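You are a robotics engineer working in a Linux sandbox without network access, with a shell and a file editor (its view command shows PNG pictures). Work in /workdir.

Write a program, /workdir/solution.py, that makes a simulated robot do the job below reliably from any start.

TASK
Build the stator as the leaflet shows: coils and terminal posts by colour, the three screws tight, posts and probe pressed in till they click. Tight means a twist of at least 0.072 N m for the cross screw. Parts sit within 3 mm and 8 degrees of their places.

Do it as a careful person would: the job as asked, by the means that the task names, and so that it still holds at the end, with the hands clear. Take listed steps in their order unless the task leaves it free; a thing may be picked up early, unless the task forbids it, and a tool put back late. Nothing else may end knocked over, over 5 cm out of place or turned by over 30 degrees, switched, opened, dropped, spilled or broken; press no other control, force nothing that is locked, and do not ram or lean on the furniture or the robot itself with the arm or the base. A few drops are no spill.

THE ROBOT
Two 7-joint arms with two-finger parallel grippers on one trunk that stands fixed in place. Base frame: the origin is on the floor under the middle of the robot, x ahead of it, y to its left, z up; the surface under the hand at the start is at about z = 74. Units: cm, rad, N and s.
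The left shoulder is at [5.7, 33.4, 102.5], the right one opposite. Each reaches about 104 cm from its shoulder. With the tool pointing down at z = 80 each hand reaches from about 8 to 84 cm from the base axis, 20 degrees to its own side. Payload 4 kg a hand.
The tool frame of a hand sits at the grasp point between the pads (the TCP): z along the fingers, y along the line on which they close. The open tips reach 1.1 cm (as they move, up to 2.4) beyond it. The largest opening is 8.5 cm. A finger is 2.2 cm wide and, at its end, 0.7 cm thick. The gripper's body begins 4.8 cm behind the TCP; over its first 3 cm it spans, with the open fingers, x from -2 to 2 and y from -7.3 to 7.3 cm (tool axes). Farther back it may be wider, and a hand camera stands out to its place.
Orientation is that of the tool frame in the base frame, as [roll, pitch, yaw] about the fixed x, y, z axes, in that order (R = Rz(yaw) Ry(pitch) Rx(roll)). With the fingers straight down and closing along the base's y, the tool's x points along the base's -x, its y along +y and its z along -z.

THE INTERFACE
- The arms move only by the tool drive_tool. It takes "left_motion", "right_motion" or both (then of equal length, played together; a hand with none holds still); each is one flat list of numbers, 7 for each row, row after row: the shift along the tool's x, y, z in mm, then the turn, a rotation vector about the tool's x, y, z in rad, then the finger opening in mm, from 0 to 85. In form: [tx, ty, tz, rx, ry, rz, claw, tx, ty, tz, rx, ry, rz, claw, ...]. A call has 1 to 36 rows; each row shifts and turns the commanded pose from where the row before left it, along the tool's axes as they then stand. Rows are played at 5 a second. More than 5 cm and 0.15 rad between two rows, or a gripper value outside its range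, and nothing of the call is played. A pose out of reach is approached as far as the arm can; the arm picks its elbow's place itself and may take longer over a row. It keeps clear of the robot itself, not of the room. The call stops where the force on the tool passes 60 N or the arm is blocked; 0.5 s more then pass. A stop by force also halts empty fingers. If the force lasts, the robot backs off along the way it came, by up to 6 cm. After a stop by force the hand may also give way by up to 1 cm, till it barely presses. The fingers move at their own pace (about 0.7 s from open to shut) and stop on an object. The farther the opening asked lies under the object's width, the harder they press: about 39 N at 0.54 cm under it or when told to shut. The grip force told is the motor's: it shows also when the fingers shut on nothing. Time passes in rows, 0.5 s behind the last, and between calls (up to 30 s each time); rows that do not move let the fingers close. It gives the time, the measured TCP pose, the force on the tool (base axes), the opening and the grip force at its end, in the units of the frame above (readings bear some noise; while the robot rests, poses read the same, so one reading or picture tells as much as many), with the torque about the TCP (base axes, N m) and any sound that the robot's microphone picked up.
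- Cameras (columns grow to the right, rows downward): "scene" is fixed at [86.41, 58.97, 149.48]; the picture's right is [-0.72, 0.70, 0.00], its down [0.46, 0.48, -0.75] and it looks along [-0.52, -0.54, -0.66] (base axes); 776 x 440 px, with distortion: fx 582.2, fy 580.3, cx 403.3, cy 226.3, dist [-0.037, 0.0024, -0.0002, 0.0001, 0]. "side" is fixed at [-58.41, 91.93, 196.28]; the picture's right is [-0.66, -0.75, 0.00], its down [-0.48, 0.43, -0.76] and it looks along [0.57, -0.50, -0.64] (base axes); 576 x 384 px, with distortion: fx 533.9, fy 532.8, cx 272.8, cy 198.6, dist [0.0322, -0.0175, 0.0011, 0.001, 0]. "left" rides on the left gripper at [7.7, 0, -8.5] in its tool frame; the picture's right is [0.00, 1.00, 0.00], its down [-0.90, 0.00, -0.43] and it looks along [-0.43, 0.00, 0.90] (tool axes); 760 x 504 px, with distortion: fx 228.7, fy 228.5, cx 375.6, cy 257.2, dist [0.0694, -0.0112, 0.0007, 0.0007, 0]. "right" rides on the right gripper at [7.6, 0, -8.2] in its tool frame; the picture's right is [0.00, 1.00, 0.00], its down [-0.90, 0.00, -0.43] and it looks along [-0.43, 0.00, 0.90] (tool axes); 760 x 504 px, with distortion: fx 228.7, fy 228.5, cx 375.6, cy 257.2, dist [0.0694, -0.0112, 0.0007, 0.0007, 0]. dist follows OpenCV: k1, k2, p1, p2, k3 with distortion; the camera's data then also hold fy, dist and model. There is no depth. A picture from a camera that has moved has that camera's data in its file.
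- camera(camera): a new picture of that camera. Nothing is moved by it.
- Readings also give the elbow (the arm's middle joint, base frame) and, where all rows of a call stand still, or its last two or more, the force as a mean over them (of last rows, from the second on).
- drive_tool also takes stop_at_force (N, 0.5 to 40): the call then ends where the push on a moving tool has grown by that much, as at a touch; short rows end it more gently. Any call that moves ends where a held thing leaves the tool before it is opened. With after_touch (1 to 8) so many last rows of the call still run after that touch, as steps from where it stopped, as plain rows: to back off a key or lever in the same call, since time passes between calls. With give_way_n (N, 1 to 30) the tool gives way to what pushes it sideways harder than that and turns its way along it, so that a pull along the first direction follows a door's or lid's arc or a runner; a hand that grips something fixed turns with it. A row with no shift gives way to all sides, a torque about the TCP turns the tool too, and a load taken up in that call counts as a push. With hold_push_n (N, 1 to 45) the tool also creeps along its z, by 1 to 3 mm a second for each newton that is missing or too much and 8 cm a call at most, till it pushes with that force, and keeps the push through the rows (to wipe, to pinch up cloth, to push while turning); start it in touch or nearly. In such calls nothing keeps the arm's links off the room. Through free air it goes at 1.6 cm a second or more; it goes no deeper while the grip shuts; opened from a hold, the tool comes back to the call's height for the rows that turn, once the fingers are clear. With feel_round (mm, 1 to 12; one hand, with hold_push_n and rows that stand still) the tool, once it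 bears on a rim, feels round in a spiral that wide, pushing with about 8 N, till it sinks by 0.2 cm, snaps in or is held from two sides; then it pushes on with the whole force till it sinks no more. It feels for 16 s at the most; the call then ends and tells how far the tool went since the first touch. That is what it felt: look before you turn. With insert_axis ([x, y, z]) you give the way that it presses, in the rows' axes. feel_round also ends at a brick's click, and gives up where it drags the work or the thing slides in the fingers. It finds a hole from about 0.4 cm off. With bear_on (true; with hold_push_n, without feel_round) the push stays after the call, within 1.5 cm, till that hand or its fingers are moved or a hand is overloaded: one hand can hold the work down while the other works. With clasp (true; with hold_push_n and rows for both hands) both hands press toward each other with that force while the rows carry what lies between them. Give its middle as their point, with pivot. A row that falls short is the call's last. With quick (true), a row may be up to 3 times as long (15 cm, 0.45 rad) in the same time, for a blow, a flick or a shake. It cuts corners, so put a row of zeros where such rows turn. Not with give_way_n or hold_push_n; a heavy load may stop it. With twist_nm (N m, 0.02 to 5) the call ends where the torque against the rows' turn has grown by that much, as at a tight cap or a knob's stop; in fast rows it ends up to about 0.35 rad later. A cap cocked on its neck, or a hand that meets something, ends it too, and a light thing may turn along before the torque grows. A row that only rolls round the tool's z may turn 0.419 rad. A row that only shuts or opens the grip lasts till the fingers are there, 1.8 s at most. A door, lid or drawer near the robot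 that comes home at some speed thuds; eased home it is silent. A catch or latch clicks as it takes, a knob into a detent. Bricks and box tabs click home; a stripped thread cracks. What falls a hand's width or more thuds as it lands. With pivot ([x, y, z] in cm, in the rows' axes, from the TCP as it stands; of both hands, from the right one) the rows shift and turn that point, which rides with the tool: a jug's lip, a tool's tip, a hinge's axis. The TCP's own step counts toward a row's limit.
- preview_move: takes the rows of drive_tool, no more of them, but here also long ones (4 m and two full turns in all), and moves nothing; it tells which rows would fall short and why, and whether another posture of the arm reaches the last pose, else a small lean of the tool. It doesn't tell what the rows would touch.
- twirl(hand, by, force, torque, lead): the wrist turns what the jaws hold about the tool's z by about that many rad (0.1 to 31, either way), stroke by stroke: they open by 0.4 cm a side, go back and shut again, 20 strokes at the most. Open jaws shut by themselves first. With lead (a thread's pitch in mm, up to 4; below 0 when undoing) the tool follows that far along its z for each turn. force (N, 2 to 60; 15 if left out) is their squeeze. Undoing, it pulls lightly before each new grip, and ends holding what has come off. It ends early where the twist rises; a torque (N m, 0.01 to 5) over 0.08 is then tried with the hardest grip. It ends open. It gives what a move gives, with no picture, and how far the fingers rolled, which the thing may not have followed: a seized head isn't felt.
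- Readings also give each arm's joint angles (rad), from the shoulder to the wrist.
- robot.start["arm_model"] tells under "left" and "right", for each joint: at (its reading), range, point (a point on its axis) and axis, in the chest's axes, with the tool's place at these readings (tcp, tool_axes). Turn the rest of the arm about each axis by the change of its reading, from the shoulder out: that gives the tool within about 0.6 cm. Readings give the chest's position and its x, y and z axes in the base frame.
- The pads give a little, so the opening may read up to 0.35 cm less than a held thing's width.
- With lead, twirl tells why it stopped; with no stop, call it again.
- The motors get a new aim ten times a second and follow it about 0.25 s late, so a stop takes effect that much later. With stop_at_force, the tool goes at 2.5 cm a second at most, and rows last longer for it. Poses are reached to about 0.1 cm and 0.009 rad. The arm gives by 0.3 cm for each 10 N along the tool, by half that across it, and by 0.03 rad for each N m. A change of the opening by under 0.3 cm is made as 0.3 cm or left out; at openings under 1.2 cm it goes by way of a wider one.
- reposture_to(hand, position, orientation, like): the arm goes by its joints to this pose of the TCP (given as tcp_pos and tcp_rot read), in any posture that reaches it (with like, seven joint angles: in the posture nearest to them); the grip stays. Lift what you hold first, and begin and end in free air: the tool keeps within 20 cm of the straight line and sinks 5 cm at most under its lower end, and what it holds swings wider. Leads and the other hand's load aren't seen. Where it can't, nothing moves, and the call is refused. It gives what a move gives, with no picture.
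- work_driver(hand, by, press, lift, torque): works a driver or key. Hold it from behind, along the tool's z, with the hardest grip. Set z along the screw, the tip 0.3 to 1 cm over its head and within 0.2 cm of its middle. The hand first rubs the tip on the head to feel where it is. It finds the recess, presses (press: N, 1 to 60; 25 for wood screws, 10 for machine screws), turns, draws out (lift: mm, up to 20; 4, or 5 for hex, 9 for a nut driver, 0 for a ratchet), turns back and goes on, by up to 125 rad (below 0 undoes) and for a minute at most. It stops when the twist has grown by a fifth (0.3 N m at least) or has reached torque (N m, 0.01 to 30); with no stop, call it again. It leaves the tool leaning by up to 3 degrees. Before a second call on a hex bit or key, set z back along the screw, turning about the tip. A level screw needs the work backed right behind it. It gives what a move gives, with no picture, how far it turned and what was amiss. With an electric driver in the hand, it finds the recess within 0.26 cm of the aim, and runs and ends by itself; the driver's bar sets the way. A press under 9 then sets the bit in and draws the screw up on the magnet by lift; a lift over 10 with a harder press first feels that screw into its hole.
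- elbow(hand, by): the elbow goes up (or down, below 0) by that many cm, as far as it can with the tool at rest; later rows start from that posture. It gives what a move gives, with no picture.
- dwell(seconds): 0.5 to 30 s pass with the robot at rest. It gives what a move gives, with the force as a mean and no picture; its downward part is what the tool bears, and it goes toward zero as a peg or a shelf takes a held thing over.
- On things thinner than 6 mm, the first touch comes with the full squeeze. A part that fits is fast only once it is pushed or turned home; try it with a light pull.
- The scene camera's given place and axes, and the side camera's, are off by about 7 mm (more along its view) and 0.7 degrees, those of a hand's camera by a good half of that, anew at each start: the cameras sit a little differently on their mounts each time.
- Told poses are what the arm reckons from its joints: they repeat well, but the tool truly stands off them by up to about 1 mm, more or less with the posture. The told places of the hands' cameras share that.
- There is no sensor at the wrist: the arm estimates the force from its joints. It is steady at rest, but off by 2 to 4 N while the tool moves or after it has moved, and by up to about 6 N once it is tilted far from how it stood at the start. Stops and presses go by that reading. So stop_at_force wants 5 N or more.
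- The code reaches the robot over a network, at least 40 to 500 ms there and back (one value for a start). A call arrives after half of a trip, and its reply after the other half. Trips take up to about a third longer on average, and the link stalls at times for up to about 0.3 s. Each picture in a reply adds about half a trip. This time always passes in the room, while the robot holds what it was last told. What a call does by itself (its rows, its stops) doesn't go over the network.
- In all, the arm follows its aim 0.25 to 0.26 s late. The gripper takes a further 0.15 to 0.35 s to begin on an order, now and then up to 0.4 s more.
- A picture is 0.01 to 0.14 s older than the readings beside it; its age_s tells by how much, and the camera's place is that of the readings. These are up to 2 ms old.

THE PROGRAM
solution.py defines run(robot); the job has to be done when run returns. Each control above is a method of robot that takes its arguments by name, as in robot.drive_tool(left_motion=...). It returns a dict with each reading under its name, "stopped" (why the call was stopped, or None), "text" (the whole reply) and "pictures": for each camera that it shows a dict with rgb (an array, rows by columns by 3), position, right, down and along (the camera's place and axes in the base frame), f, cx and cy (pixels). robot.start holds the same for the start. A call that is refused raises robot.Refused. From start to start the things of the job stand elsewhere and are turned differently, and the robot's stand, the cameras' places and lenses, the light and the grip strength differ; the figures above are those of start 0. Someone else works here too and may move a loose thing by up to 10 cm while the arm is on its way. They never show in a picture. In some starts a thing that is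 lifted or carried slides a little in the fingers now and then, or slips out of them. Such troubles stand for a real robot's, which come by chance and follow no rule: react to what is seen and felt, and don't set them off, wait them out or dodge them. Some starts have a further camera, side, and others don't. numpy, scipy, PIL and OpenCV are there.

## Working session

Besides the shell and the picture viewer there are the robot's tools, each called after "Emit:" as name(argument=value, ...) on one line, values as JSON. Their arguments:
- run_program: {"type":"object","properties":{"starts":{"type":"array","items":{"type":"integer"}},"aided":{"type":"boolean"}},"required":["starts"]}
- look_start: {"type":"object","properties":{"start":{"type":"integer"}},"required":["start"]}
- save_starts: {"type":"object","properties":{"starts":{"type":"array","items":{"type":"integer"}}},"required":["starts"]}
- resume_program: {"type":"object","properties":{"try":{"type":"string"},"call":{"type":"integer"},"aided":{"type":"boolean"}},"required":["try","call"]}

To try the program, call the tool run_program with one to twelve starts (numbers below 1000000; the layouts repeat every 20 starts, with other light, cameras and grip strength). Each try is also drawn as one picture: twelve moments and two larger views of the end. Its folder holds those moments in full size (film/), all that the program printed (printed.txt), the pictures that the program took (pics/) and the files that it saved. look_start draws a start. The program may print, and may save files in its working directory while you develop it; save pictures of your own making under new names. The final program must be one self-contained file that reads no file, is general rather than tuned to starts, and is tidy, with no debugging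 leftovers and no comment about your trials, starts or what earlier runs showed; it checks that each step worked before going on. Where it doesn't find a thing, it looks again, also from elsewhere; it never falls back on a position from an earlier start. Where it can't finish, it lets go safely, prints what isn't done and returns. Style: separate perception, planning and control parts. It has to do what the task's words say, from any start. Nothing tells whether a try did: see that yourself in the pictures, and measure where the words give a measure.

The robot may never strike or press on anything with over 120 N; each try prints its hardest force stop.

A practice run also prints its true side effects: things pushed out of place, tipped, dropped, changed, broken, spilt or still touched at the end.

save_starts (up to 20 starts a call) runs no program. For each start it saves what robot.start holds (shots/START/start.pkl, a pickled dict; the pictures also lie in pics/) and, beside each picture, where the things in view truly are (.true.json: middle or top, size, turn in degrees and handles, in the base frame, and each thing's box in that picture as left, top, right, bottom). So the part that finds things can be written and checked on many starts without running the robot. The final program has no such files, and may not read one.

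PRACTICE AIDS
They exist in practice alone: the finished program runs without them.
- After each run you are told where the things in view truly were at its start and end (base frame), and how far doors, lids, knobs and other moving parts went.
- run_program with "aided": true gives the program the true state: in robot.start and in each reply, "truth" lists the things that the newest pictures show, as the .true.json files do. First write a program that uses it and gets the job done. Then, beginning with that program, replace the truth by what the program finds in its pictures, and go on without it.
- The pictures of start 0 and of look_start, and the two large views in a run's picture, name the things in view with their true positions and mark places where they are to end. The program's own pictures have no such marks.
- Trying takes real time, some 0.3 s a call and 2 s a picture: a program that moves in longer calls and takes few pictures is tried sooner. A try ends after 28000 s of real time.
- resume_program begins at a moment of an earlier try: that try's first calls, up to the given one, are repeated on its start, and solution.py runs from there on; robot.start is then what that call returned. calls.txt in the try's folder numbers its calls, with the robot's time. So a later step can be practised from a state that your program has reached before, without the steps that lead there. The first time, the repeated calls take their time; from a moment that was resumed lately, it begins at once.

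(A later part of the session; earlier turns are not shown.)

View /workdir/tmp/m2.png

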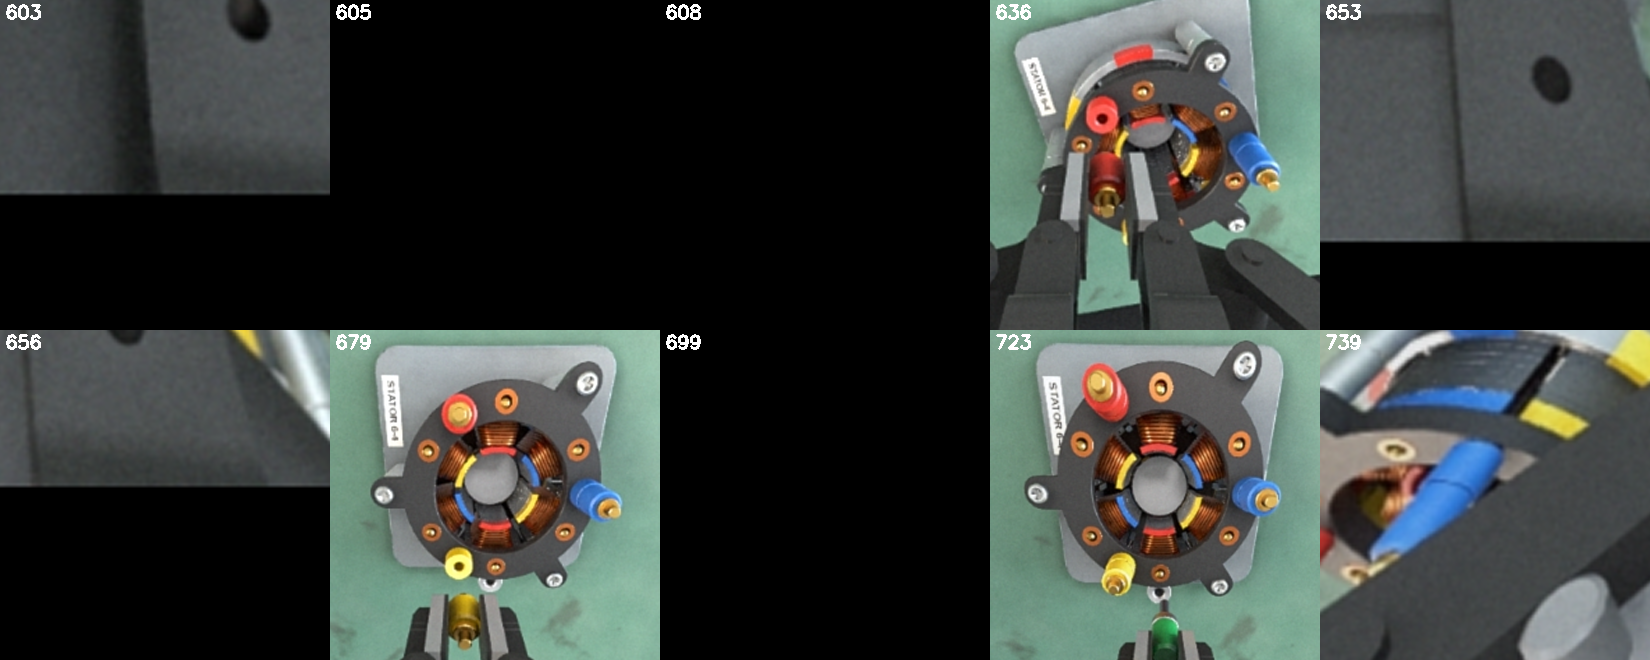

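View /workdir/tmp/m.png

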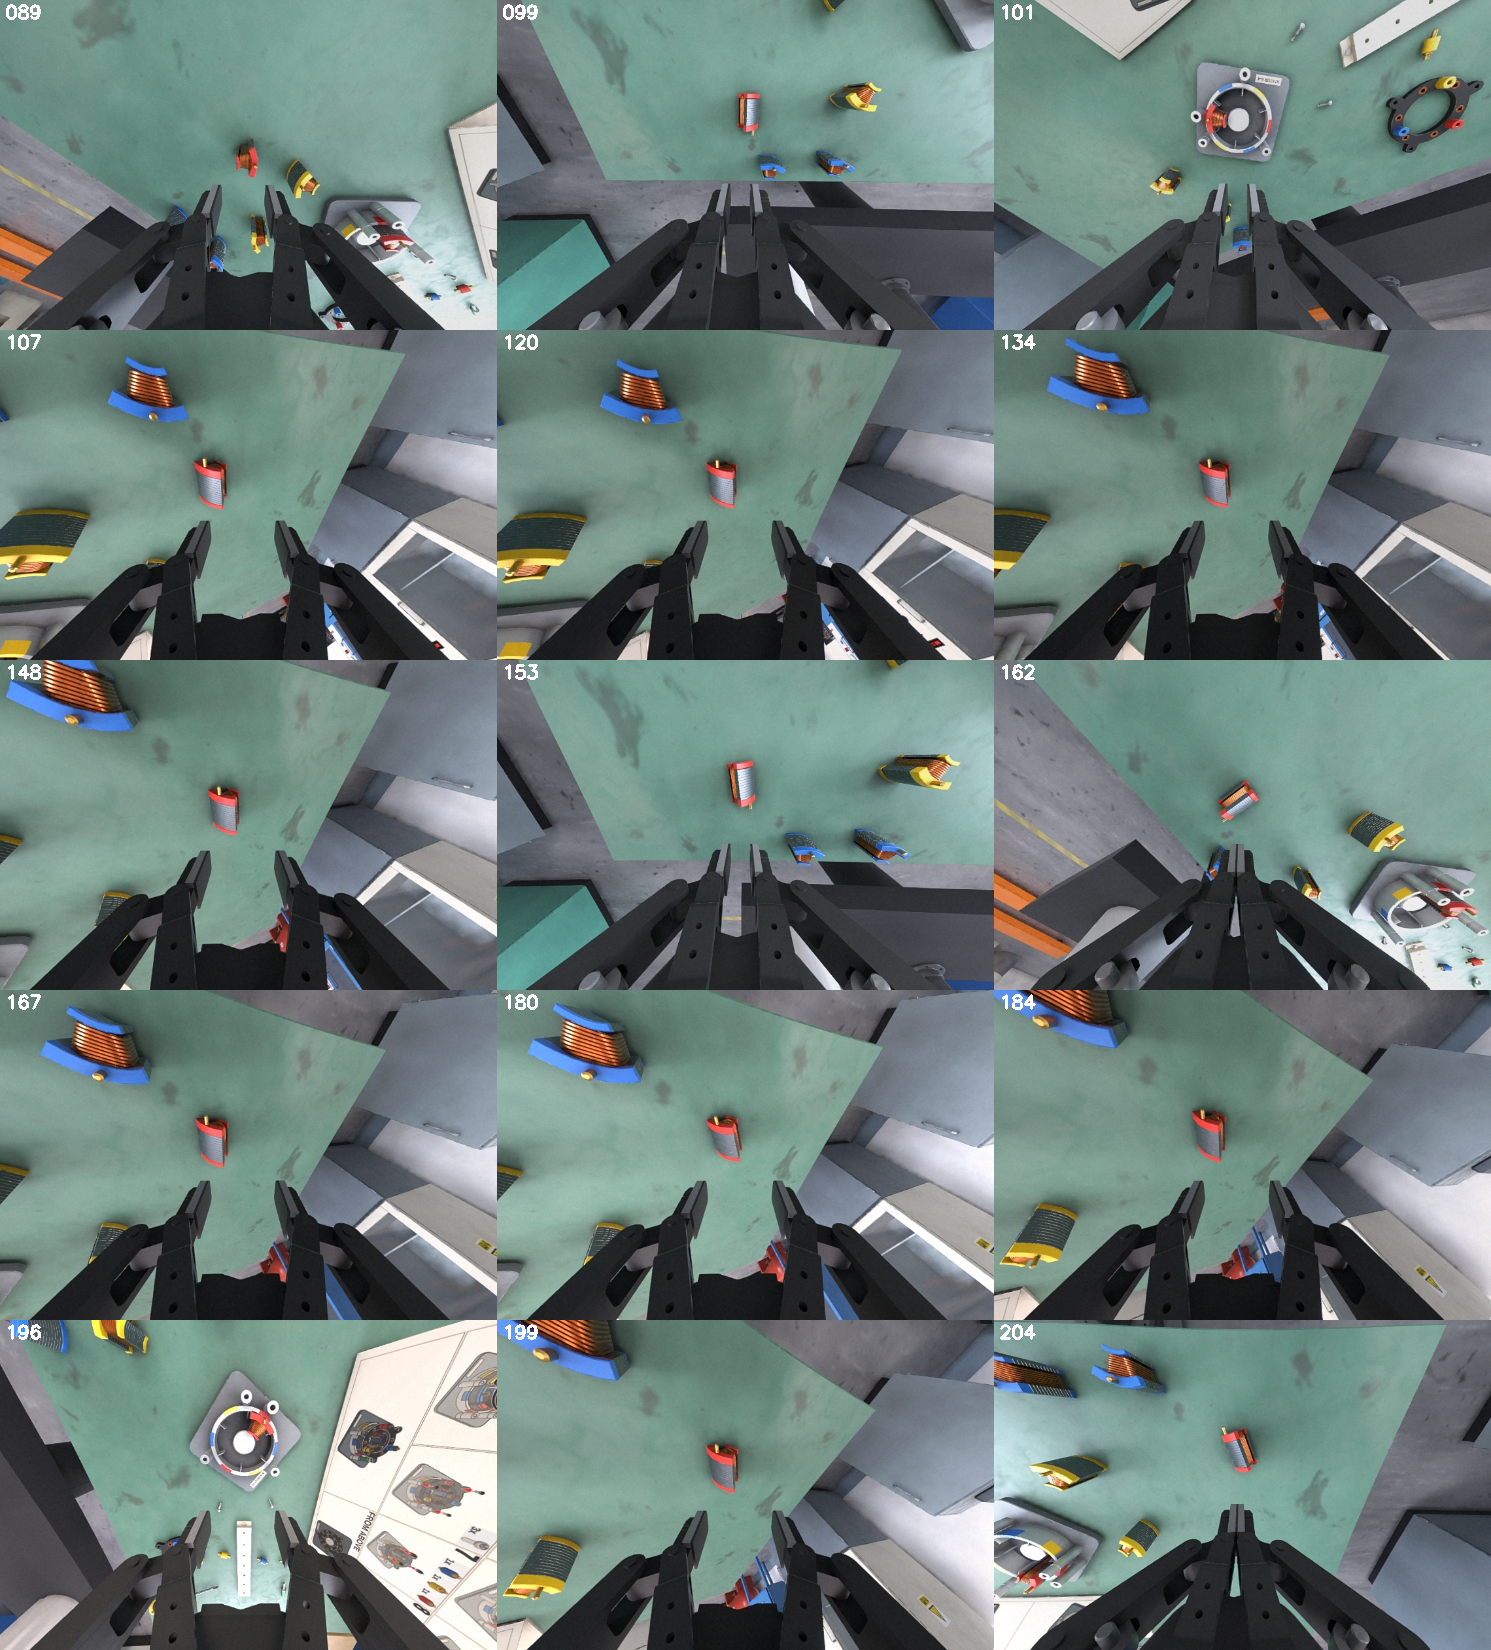

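```bash
cd /workdir && cmp solution.py tmp/final61.py && echo same && wc -l solution.py src/*.py && ls && ls runs 2>/dev/null | tail -5; ls -d */ | head -30
```

```text
same
  3153 solution.py
   262 src/10_common.py
   366 src/20_views.py
   300 src/22_shapes.py
   632 src/24_scene.py
   266 src/30_planning.py
   288 src/32_tasks.py
   247 src/40_control.py
   155 src/42_lookout.py
   280 src/44_handler.py
   390 src/50_job.py
  6339 total
dev
log.txt
pics
runs
shots
solution.py
src
start0
tmp
061_start109
061_start110
061_start111
061_start112
061_start113
dev/
pics/
runs/
shots/
src/
start0/
tmp/
```

```bash
cd /workdir && cat src/32_tasks.py
```

```text
HOVER, CARRY, BACK_OFF = 8.0, 3.0, 5.0
# How far a hand may lean, and by how much that is turned aside from the way to its shoulder.
LEANS = rad([(0, 0), (7, 0), (13, 0), (20, 0), (27, 0), (10, 75), (10, -75), (20, 75), (20, -75)])


@dataclass
class Grasp:
    """The tool's pose in a part's frame once shut on it, the part's width there, and the opening before.

    A low grasp has its fingertips so near the bench that they first feel for it; then it may sidle towards the part.
    Slack is doubt about the width. For a lengthwise grasp it doesn't matter which end is which.
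    Fingers that shut on nothing try again, deeper by the reserve.
    """
    tool: np.ndarray
    width: float
    opening: float
    cost: float = 0.0
    low: bool = False
    slack: float = 0.0
    sidle: float = 0.0
    lengthwise: bool = False
    reserve: float = 0.0


def radial_grasps(angle, inner, outer, tips, leans=(0,)):
    """Grasps from above across a curved part, between two radii."""
    width = outer - inner
    return [Grasp(turn(z=angle) @ upright(inner + width / 2, 0, tips, yaw) @ turn(y=lean) @ frame(DOWN)
                  @ shift(z=-fingertip(width)), width, width + 1.1, 8 * abs(lean))
            for yaw in (-np.pi / 2, np.pi / 2) for lean in leans]


COIL_GRASPS = radial_grasps(0, COIL_OUTER - COIL_WIDTH, COIL_OUTER, COIL_GRIP, rad([0, -9, 9]))
RING_GRASPS = [grasp for angle in rad([0, 68, 112, 180, 235, 305])
               for grasp in radial_grasps(angle, np.sqrt(RING_INNER ** 2 - PAD_HALF_WIDTH ** 2), RING_OUTER, 0.15)]


def low_grasps(thing, ground, held, width, opening, toward, leans):
    """Grasps with the fingertips down at the bench; the hand leans toward a point, for more reach or room.

    Ground is a frame on the bench between the pads, which must reach past the held points of the thing.
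    """
    centre, held = ground[:3, 3], apply(thing.pose, held)
    corners = [(x * PAD_HALF_WIDTH, y * (opening / 2 + PAD_THICKNESS), fingertip(opening))
               for x in (-1, 1) for y in (-1, 1)]
    grasps = []
    for flip, (lean, aside) in itertools.product((0, np.pi), leans):
        tool = ground @ turn(z=flip) @ frame(DOWN) @ shift(z=-fingertip(width))
        tool = leaned(tool, np.r_[centre[:2], held[:, 2].max()], apply(about(centre, turn(z=aside)), toward), lean)
        tool = raised(tool, centre[2] + 0.08 - apply(tool, corners)[:, 2].min())
        depth = fingertip(width) - apply(inverse(tool), held)[:, 2].max()
        if depth > 0.15:
            grasps.append(Grasp(inverse(thing.pose) @ tool, width, opening, 4 * lean + ramp(depth, 0.4, 0), True))
    return grasps


def below(thing, station):
    """A frame on the bench below a height on a lying peg, with x towards its head."""
    return thing.pose @ inverse(thing.kind.rest) @ shift(x=station - thing.kind.peg.length / 2)


def footing(thing):
    """The height of what a lying peg or coil rests on."""
    if thing.kind.peg:
        return below(thing, 0)[2, 3]
    return apply(thing.pose, np.r_[COIL_CORNERS, COIL_CORNERS + COIL_TOP * UP])[:, 2].min()


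def cross_grasps(thing, station, play, shoulder, leans):
    """Grasps across a lying peg, with the pads' middle at a height on it."""
    peg = thing.kind.peg
    low, high, radius, _ = max((section for section in peg.sections
                                if section[0] < station + 0.8 and section[1] > station - 0.8), key=lambda s: s[2])
    if peg.width(station - PAD_HALF_WIDTH - 0.1, station + PAD_HALF_WIDTH + 0.1) > 2 * radius + 0.2:
        return []
    held = np.clip(station + 0.7 * (peg is SCREW), low, high)
    return low_grasps(thing, below(thing, station), [held * UP], 2 * radius, 2 * radius + play, shoulder, leans)


def toppled_grasps(thing, shoulder):
    """Grasps across a coil that has fallen over. A hand that leans toward the pin can stand it up again."""
    held = [(COIL_MIDDLE[0], 0, 2.8)]
    middle, corners = apply(thing.pose, held[0]), apply(thing.pose, COIL_CORNERS + 2.8 * UP)
    ground = upright(*middle[:2], footing(thing), np.arctan2(thing.pose[1, 2], thing.pose[0, 2]))
    sides = apply(inverse(ground), corners)[:, 1]
    ground = ground @ shift(y=(sides.min() + sides.max()) / 2)
    ways = ((apply(ground, (50, 0, 0)), rad([(15, 0), (25, 0), (35, 0), (45, 0)])), (shoulder, LEANS))
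    return [replace(grasp, cost=0.3 * grasp.cost, slack=0.4) for toward, leans in ways
            for grasp in low_grasps(thing, ground, held, 3.45, 5.5, toward, leans)]


def perch_grasps(thing, shoulder):
    """Wide grasps across a peg that doesn't lie on the bench, whose pose is known less well."""
    peg = thing.kind.peg
    if thing.kind.is_small:
        return [replace(grasp, slack=0.75, lengthwise=True)
                for grasp in low_grasps(thing, below(thing, peg.length / 2), [peg.middle], 1.3, 2.7, shoulder, LEANS)]
    grasps = []
    for station, pitch, flip in itertools.product((peg.waist, 15.0, 17.5, 8.0), rad([0, -15, 15, -30, 30]), (0, np.pi)):
        width = peg.width(station - PAD_HALF_WIDTH, station + PAD_HALF_WIDTH)
        tool = shift(z=station) @ turn(y=pitch + np.pi / 2) @ turn(z=flip) @ shift(z=1.3 - fingertip(width))
        grasps.append(Grasp(tool, width, width + 2.4, abs(pitch) + 0.3 * abs(station - peg.waist), slack=0.4))
    return grasps


def waist_grasps(thing, shoulder):
    """Grasps of a lying peg that leave its head free for the other hand."""
    peg = thing.kind.peg
    return cross_grasps(thing, peg.waist, 1.1, shoulder, LEANS[:1] if peg is SCREW else LEANS[:2])


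def head_grasp(peg, lean):
    """The grasp from beyond a peg's head. A leaning hand holds it nearer the pads' lower corner."""
    width = peg.width(peg.neck, peg.neck + PAD_LENGTH)
    tool = shift(z=peg.neck) @ turn(y=lean) @ frame(DOWN) @ shift(np.clip(2 * lean, -0.5, 0.5), 0, -fingertip(width))
    return Grasp(tool, width, width + 1.3, 8 * abs(lean), reserve=0.25)


def spun(grasp, count=12):
    """A grasp of a peg, from all sides."""
    return [replace(grasp, tool=turn(z=yaw) @ grasp.tool) for yaw in np.arange(count) * 2 * np.pi / count]


def head_grasps(peg):
    return [grasp for lean in rad([0, -10, 10, -20, 20]) for grasp in spun(head_grasp(peg, lean))]


def any_grasps(thing, shoulder):
    """All the ways to take a thing up as it lies or stands."""
    peg = thing.kind.peg
    if thing.kind is RING:
        return RING_GRASPS
    if not peg:
        return COIL_GRASPS if thing.stands else toppled_grasps(thing, shoulder)
    if thing.stands:
        return head_grasps(peg)
    if peg is DRIVER:
        return [replace(grasp, cost=grasp.cost + 0.25 * abs(station - peg.waist))
                for station in (peg.waist, 16.6, 8.8, 6.0, 3.2)
                for grasp in cross_grasps(thing, station, 1.3, shoulder, LEANS)]
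    return [grasp for station in np.arange(-0.3, peg.length + 0.5, 0.45)
            for grasp in cross_grasps(thing, station, 0.8, shoulder, LEANS)]


def end_grasps(thing, shoulder):
    """Grasps from end to end, for a peg or coil that lies along something. They may be askew and off the middle."""
    if thing.stands or thing.kind is SCREWDRIVER:
        return []
    peg = thing.kind.peg
    ends = np.array([0 * UP, peg.length * UP] if peg else [(COIL_MIDDLE[0], 0, z) for z in (0, 5.7)])
    first, last = apply(thing.pose, ends)
    middle = upright(*(first + last)[:2] / 2, footing(thing), np.arctan2(*(last - first)[1::-1]) + np.pi / 2)
    length, doubt, grasps = ends[1, 2], 0 if peg else 0.5, []
    for skew, side in itertools.product((0, -0.3, 0.3, -0.6, 0.6), (0, -0.6, 0.6, -1.3, 1.3)):
        width = length * np.cos(skew) + (0.5 if peg else 2.0) * abs(skew)
        grasps += [replace(grasp, cost=grasp.cost + 1 + abs(side) + 2 * abs(skew), slack=doubt + 0.4 * abs(skew),
                           sidle=0.7 * abs(side), lengthwise=True)
                   for grasp in low_grasps(thing, middle @ turn(z=skew) @ shift(x=side), ends, width,
                                           min(width + 1.3 + doubt, WIDEST), shoulder, LEANS[:5])]
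    return grasps


def restings(kind, by_head):
    """How a thing may be left on the bench, best first, with its middle over the origin and the bench at zero.

    A peg that is held by its head is left aslant on its tip, to lie down.
    """
    poses = [shift(z=0.1) @ turn(y=0.3)] if by_head else [guise.rest for guise in (kind, *kind.toppled)]
    return [shift(*apply(pose, kind.middle) * [-1, -1, 0]) @ pose for pose in poses]


@dataclass
class Transfer:
    """A way for an arm to take a thing up, with the posture above it; then perhaps a goal and its posture."""
    cost: float
    arm: object
    thing: Thing
    grasp: Grasp
    first: np.ndarray
    goal: int = None
    last: np.ndarray = None


def plan_picks(arm, planner, thing, grasps):
    """The ways for an arm to take a thing up, best first. Those like one that was tried in vain come late."""
    tools = [thing.pose @ grasp.tool for grasp in grasps if not thing.defies_grip]
    postures, costs = planner.descents(tools, [grasp.opening for grasp in grasps], HOVER)
    costs += [sum(1.0 * all(np.less(apart(tool, vain), (1.5, 0.4))) for vain in thing.tried[1:]) for tool in tools]
    return sorted((Transfer(cost + grasp.cost, arm, thing, grasp, posture)
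                   for grasp, posture, cost in zip(grasps, postures, costs) if np.isfinite(cost)),
                  key=lambda pick: pick.cost)


def plan_placing(picks, planner, goals):
    """The best of the picks that can be brought to one of some goals, or None."""
    pairs = list(itertools.product(picks, range(len(goals))))
    postures, costs = planner.descents([goals[k] @ pick.grasp.tool for pick, k in pairs],
                                       [pick.grasp.width + 0.5 for pick, _ in pairs], HOVER)
    return cheapest(replace(pick, cost=pick.cost + cost + 0.04 * np.abs(posture - pick.first).sum(), goal=k,
                            last=posture) for (pick, k), posture, cost in zip(pairs, postures, costs))


def cheapest(plans):
    return min((plan for plan in plans if plan and np.isfinite(plan.cost)), key=lambda plan: plan.cost, default=None)


@dataclass
class Stance:
    """A pose of the tool, and the posture in which the arm comes to it or above it."""
    cost: float
    arm: object
    tool: np.ndarray
    posture: np.ndarray


def plan_stance(arm, planner, tools, gap, height, costs=0.0):
    """The best of some poses for the tool to come down to from a height."""
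    postures, more = planner.descents(tools, [gap] * len(tools), height)
    best = np.argmin(more + costs)
    return Stance((more + costs)[best], arm, tools[best], postures[best])


def plan_poke(arm, planner, point, tip, gap, height, heading=0.0):
    """The best way to bring a tip, given in the tool frame, down on a point, leaning as little as can be."""
    for lean in rad(np.r_[0:17:2, 22, 28]):
        tools = [leaned(upright(*point, yaw) @ frame(DOWN) @ shift(*-tip), point, planner.kinematics.shoulder, lean)
                 for yaw in heading + np.arange(12) * np.pi / 6]
        stance = plan_stance(arm, planner, tools, gap, height, 30 * lean)
        if np.isfinite(stance.cost):
            break
    return stance


def viewpoints(arm, planner, target, depth):
    """For each of twelve yaws, the best stance to look down on a point from."""
    leans = np.array([0, 0.25, 0.5])
    poses = [leaned(upright(*target, yaw) @ frame(DOWN) @ shift(-4, 0, -depth), target, planner.kinematics.shoulder,
                    lean) for yaw in np.arange(12) * np.pi / 6 for lean in leans]
    postures, costs = planner.postures(poses)
    costs = np.where(planner.hand_room(poses, 4.0) > 2.5, costs, np.inf).reshape(12, -1) + 2 * leans
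    return [Stance(costs.flat[k], arm, poses[k], postures[k]) for k in np.arange(12) * len(leans) + costs.argmin(1)]


def views_all_round(stances, roll):
    """Up to three of twelve viewpoints whose yaws differ widely, in the order of least turning from a roll."""
    triples = [[stance for stance in (stances[(first + k * apart_by) % 12] for k in range(3))
                if np.isfinite(stance.cost)] for first in range(12) for apart_by in (3, 4)]

    def cost(triple):
        rolls = [stance.posture[6] for stance in triple]
        return sum(stance.cost - 3 for stance in triple) + 0.05 * (max(rolls, default=0) - min(rolls, default=0))

    return sorted(min(triples, key=cost), key=lambda stance: -stance.posture[6] * np.sign(roll))


@dataclass
class Meeting:
    """Where a peg stands upright between a level hand at its waist and a hand at its head."""
    pose: np.ndarray
    waist: Grasp
    level: Stance
    above: Stance


def plan_meeting(giver, level, taker, above, kind, waist, head, spots):
    """Plans a handover over one of some (x, y, z, cost), given both arms with their planners and grasps."""
    facing = turn(z=-np.arctan2(waist.tool[1, 2], waist.tool[0, 2]))
    height = (facing @ waist.tool)[2, 3]
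    poses = np.array([upright(x, y, z - height, heading) for x, y, z, _ in spots
                      for heading in np.arange(16) * np.pi / 8])
    tools, extra = poses @ facing @ waist.tool, np.repeat(np.array(spots)[:, 3], 16)
    inward = -tools[:, 1, 2] * np.sign(level.kinematics.shoulder[1])
    roomy = np.flatnonzero((inward > 0.6) & (level.hand_room(tools, waist.opening) > 2.5)
                           & (level.surroundings.clearance(place_balls(poses, kind.balls)) > 2.5))
    postures, costs = level.stroke_costs([[tools[k], tools[k] @ shift(z=-BACK_OFF)] for k in roomy])
    costs += extra[roomy] + 0.6 * ramp(postures[:, 5], 0.9, 0.3)
    for index in np.argsort(costs)[:np.isfinite(costs).sum()]:
        pose, stance = poses[roomy[index]], Stance(costs[index], giver, tools[roomy[index]], postures[index])
        balls = np.r_[level.kinematics.links(stance.posture)[0] + [0, 0, 0, 4],
                      place_balls(stance.tool, hand_balls(waist.width))[0]]
        beside = Planner(above.kinematics, above.joints, above.surroundings.with_balls(balls))
        heads = [pose @ turn(z=side * np.pi / 2) @ head.tool for side in (-1, 1)]
        other = plan_stance(taker, beside, heads, head.opening, HOVER)
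        if np.isfinite(other.cost):
            return Meeting(pose @ facing, waist, stance, other)
    return None
```

```bash
cd /workdir && cat src/44_handler.py
```

```text
class Handler:
    """Takes things up, passes them from hand to hand and sets them down."""

    def __init__(self, lookout):
        self.lookout, self.mover, self.rig, self.scene = lookout, lookout.mover, lookout.rig, lookout.scene
        self.homes, self.meeting = {}, None

    def plan_transfer(self, things, goals, into=None):
        """The best way to bring one of some things to one of some goals, by either arm, or None."""
        plans = []
        for arm, thing in itertools.product(self.rig.arms, things):
            planner, shoulder = self.mover.planner(arm, thing), arm.kinematics.shoulder
            grasps = perch_grasps if self.scene.is_perched(thing) else any_grasps
            picks = (plan_picks(arm, planner, thing, grasps(thing, shoulder))
                     or plan_picks(arm, planner, thing, end_grasps(thing, shoulder)))
            plans.append(plan_placing(picks[:12], self.mover.planner(arm, into or thing), goals))
        return self.mover.handiest(plans)

    def spare_poses(self, thing, rest):
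        """Poses for a thing on free bench, where both arms reach well and have room."""
        spots = self.scene.free_spots(4)
        reach = np.max([distance(spots, arm.kinematics.shoulder) for arm in self.rig.arms], 0)
        costs = (3 * ramp(np.abs(reach - 52), 6, 30) + ramp(room_from(self.scene.solids(), spots + 4 * UP), 14, 3)
                 + 0.5 * self.scene.risk(spots + HOVER * UP) + 0.01 * distance(spots, thing.middle))
        poses = np.array([upright(*spot, yaw) @ rest for spot in spots[np.argsort(costs)[::3]]
                          for yaw in np.arange(6) * np.pi / 3])
        return poses[self.scene.has_room(thing.kind, poses)][:30]

    def pick(self, plan):
        """Takes a thing up. Gives False, with the hand empty, if it isn't as planned or isn't gripped."""
        arm, thing, grasp = plan.arm, plan.thing, plan.grasp
        planned = thing.pose @ grasp.tool
        arm.grip(grasp.opening)
        self.mover.send(arm, raised(planned, HOVER), plan.first)
        if not self.lookout.confirm(arm.look(), thing):
            note("NOT THERE", thing.kind.name, thing.middle)
            return False
        if grasp.lengthwise and apart(planned, thing.pose @ grasp.tool)[1] > np.pi / 2:
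            thing.pose = about(thing.middle, turn(z=np.pi)) @ thing.pose
        tool = thing.pose @ grasp.tool
        length, angle = apart(planned, tool)
        note("pick", thing.kind.name, arm.name, thing.middle, round(thing.score, 2), np.round([length, angle, grasp.width, grasp.cost], 2), len(thing.tried))
        as_planned = (length < 2 and angle < (0.8 if grasp.lengthwise else 0.3)
                      and plan_picks(arm, self.mover.planner(arm, thing), thing, [grasp]))
        thing.tried += (tool,)
        if not as_planned:
            return False
        self.homes.setdefault(thing.kind, thing.pose)
        if not self.take(arm, thing, grasp):
            return False
        self.scene.take_out(thing)
        arm.rise(HOVER if thing.kind is SCREWDRIVER and self.scene.is_perched(thing) else CARRY)
        return True

    def take(self, arm, thing, grasp):
        """Goes down to a thing from above it and grips it, or else goes up again. Tells which."""
        tool = thing.pose @ grasp.tool
        arm.glide(raised(tool, HOVER - 1))
        if grasp.low:
            arm.glide(tool @ shift(z=-4.5), 1.5)
            height = arm.touch(tool, 0.8, -0.7, -tool[:3, 2])
            if grasp.sidle and height < 0.35:
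                way = unit(tool[:3, 0] * [1, 1, 0]) * np.sign(apply(inverse(grasp.tool), thing.kind.middle)[0])
                arm.glide(shift(*grasp.sidle * way) @ arm.pose, 0.1, stop_at_force=6)
        else:
            if not arm.glide(tool, 1.0, stop_at_force=9)["stopped"]:
                arm.settle(tool)
            height = arm.pose[2, 3] - tool[2, 3]
        offset = (inverse(tool) @ arm.pose)[:3, 3] * [1, 0, not grasp.low]
        gripped = height < 0.35 and arm.close_on(grasp)
        note("gripped", gripped, round(height, 2), arm.gap, arm.force)
        if not gripped:
            arm.grip(grasp.opening)
            arm.glide(tool @ shift(z=-4.5), 1.5)
            arm.glide(raised(tool, HOVER))
            return False
        arm.load = Thing(thing.kind, shift(*-offset) @ inverse(grasp.tool))
        return True

    def draw_out(self, peg):
        """Lifts a peg out of its hole by the head, with a light pull only. Gives the arm, or None if it stays in."""
        plan = self.mover.handiest(pick for arm in self.rig.arms
                                   for pick in plan_picks(arm, self.mover.planner(arm), peg, head_grasps(peg.kind.peg)))
        if not plan:
            return None
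        arm, tool = plan.arm, peg.pose @ plan.grasp.tool
        arm.grip(plan.grasp.opening)
        self.mover.send(arm, raised(tool, HOVER), plan.first)
        if self.take(arm, peg, plan.grasp):
            if arm.glide(raised(arm.pose, 1.2), 0.08, stop_at_force=5)["stopped"]:
                arm.glide(tool, 0.15, stop_at_force=9)
                self.let_go(arm, 0.6)
            arm.rise(CARRY)
        return arm if arm.load else None

    @staticmethod
    def let_go(arm, play):
        arm.load = None
        arm.grip(arm.gap + play)

    def put_down(self, arm, poses):
        """Sets the load down on the bench in the best of some poses. Tells whether any is in reach."""
        tools = [arm.tool_for(pose) for pose in poses]
        stance = tools and plan_stance(arm, self.mover.planner(arm), tools, arm.gap + 1, CARRY)
        if not stance or not np.isfinite(stance.cost):
            return False
        self.mover.go_over(stance, CARRY)
        height = arm.touch(stance.tool, 1.2, -0.6)
        note("put down", round(height, 2), arm.held.middle)
        if height > 2.2:
            arm.rise(HOVER - height)
            raise Setback(f"something is in the way of the {arm.load.kind.name}")
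        thing, by_head = Thing(arm.load.kind, stance.tool @ arm.load.pose, views=4), arm.holds_head
        self.let_go(arm, 1.1)
        arm.glide(arm.pose @ shift(z=-3), 1.5)
        arm.glide(raised(stance.tool, HOVER))
        if by_head or height > 0.9:
            self.lookout.follow(thing)
        else:
            self.scene.things.append(thing)
        return True

    def set_aside(self, arm):
        """Lays the load down on free bench."""
        if arm.load.kind is SCREWDRIVER and arm.holds_head:
            arm = self.pass_back(arm)
        for rest in restings(arm.load.kind, arm.holds_head):
            if self.put_down(arm, self.spare_poses(arm.held, rest)):
                return
        raise Setback(f"there is no room for the {arm.load.kind.name}")

    def shed(self, arm):
        """Lowers the load as it is held, if possible over free bench, and lets go. Gives the thing."""
        spots = self.scene.free_spots(5)
        with contextlib.suppress(Refusal):
            self.mover.skim(arm, spots[np.argsort(distance(spots, arm.held.middle))[:60:5]])
        arm.glide(raised(arm.pose, self.scene.bench - arm.pose[2, 3]), 0.5, stop_at_force=6)
        thing = arm.held
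        self.let_go(arm, 1.5)
        arm.rise(HOVER)
        return thing

    def move(self, thing, poses):
        """Tries to move a thing to one of some poses on the bench. Tells whether a way for that is known."""
        plan = self.plan_transfer([thing], poses)
        if plan and self.pick(plan) and not self.put_down(plan.arm, poses):
            self.set_aside(plan.arm)
        return plan is not None

    def restage(self, things):
        """Moves one of some things to where both hands can get at it, standing a coil up if that can be done."""
        def moved(thing):
            rests = restings(thing.kind, thing.kind.peg and thing.stands)
            return any(self.move(thing, self.spare_poses(thing, rest)) for rest in rests)

        if not any(moved(thing) for thing in things):
            thing = things[self.lookout.inspections % len(things)]
            if self.lookout.inspect(thing) and not moved(thing):
                thing.tried = ()
                if not (thing.kind.peg and thing.stands):
                    self.drag(thing)

    def drag(self, thing):
        """Draws a thing that can't be gripped where it lies into the open, with shut fingertips on top of it."""
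        balls = place_balls(thing.pose, thing.kind.balls)[0]
        tops = balls[:, :3] + balls[:, 3:] * UP
        top, others = tops[tops[:, 2] > tops[:, 2].max() - 0.1].mean(0), self.scene.solids(thing)
        ways = circle(3.0, 36, 0)
        room = sum(np.minimum(room_from(others, balls[:, :3] + part * ways[:, None]).min(1), 5) for part in (0.4, 1))
        way = ways[np.argmax(room - 0.3 * self.scene.risk(top + ways) - 0.02 * np.linalg.norm(top + ways, axis=1))]
        stances = (self.mover.handiest(plan_poke(arm, self.mover.planner(arm, thing), top + part * way,
                                                 fingertip(0) * UP, 0, 4, np.arctan2(way[1], way[0]))
                                       for arm in self.rig.arms) for part in (0, 0.15, 0.25))
        stance = next(filter(None, stances), None)
        self.mover.go_over(stance, 4)
        arm = stance.arm
        arm.grip(0)
        height = arm.touch(stance.tool, 1.5, self.scene.bench - top[2] - 0.3)
        if top[2] + height < self.scene.bench + RACK_TOP * self.scene.is_perched(thing) + 0.25:
            self.scene.marks.append(replace(thing))
        else:
            arm.glide(shift(*way - 0.1 * UP) @ arm.pose, 1.0)
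        note("dragged", thing.kind.name, thing.middle, round(height, 2), way, arm.pose[:3, 3] - stance.tool[:3, 3], arm.force)
        arm.rise(HOVER)
        self.lookout.inspect(thing)

    def free_hands(self):
        """Draws the hands up out of whatever they were at, and empties them."""
        for arm in self.rig.arms:
            if arm.pose[2, 2] < -0.5 and arm.pose[2, 3] < 103:
                arm.rise(4)
        for arm in self.rig.arms:
            if arm.load:
                self.set_aside(arm)

    def take_by_head(self, kind, holds):
        """Gets a peg into a hand by one of some (arm, head grasp), and gives that arm.

        A lying peg is stood up by the other hand; one that lies awkwardly is first laid elsewhere.
        """
        if not holds:
            raise Setback(f"no hand reaches the place for the {kind.name}")
        bearable = min(head.cost for _, head in holds) + 3
        for _ in range(8):
            things = self.lookout.find_head(kind)
            options = [(pick, head) for thing in things for arm, head in holds
                       for pick in self.plan_first_grip(thing, arm, head)[:1]]
            plan, head = min(options, key=lambda option: option[0].cost, default=(None, None))
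            if not plan or plan.cost > bearable:
                self.restage(things)
                bearable = np.inf
            elif self.pick(plan):
                return plan.arm if plan.thing.stands else self.pass_on(plan.arm, head)
        raise Setback(f"the {kind.name} couldn't be picked up")

    def plan_first_grip(self, thing, arm, head):
        """The picks by which a peg can come into a head grasp of an arm."""
        if self.scene.is_perched(thing):
            return []
        if thing.stands:
            return plan_picks(arm, self.mover.planner(arm, thing), thing, spun(head))
        grasps = [replace(grasp, cost=grasp.cost + head.cost)
                  for grasp in waist_grasps(thing, arm.other.kinematics.shoulder)]
        return plan_picks(arm.other, self.mover.planner(arm.other, thing), thing, grasps)

    def meeting_spots(self):
        """Places in the air, each with its risk."""
        spots = np.array([(x, y, self.scene.bench + z) for x in (36, 44, 51, 58, 64) for y in (-22, -11, 0, 11, 22)
                          for z in (9, 13.5, 16.5, 21)])
        return np.c_[spots, self.scene.risk(spots)]

    def pass_on(self, giver, head):
        """Stands a peg up and lets the other hand take it by the head. Gives that arm."""
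        taker, kind = giver.other, giver.load.kind
        waist = Grasp(inverse(giver.load.pose), giver.gap, giver.gap + 1.4, slack=0.1)
        meeting = self.meeting = plan_meeting(giver, self.mover.planner(giver), taker, self.mover.planner(taker),
                                              kind, waist, head, self.meeting_spots())
        if not meeting:
            raise Setback("the hands find no place to meet")
        self.mover.go_over(meeting.level, 0)
        taker.grip(head.opening)
        self.mover.travel(taker, raised(meeting.above.tool, HOVER), meeting.above.posture)
        self.hand_over(giver, taker, head, giver.held.pose @ inverse(meeting.pose) @ meeting.above.tool)
        return taker

    def pass_back(self, giver):
        """Undoes the last handover, though the peg may have slid since. Gives the arm that then holds it."""
        taker, meeting = giver.other, self.meeting
        tool = giver.tool_for(meeting.pose)
        tool = raised(tool, max(meeting.above.tool[2, 3] - tool[2, 3], 0))
        self.mover.go_over(replace(meeting.above, tool=tool), HOVER)
        self.mover.unhindered(giver.glide(tool, 1.0, stop_at_force=9))
        giver.settle(tool)
        taker.grip(meeting.waist.opening)
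        waiting = meeting.level.tool @ shift(z=-BACK_OFF)
        self.mover.travel(taker, waiting, taker.kinematics.solve(waiting, meeting.level.posture)[0][0])
        self.hand_over(giver, taker, meeting.waist, meeting.level.tool)
        return taker

    def hand_over(self, giver, taker, grasp, tool):
        """The taker, which waits short of a tool pose, goes there and takes the giver's load by a grasp."""
        waiting = taker.pose
        taker.glide(tool @ shift(z=-BACK_OFF), 1.5)
        met = taker.glide(tool, 0.6, stop_at_force=7)["stopped"]
        if not met:
            taker.settle(tool)
        pose = inverse(taker.pose) @ giver.held.pose
        if apart(taker.pose, tool)[0] > 0.35 or not taker.close_on(grasp):
            note("HANDOVER FAILED", met, taker.gap)
            taker.grip(grasp.opening)
            taker.glide(waiting, 1.5)
            raise Setback("the handover failed")
        note("taker gap", taker.gap, bool(met), taker.force, giver.force)
        pose[1, 3] = 0
        back_off = HOVER if giver.holds_head else BACK_OFF
        taker.load = Thing(giver.load.kind, pose)
        self.let_go(giver, 1.2)
        giver.glide(giver.pose @ shift(z=-back_off), 1.5)
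```

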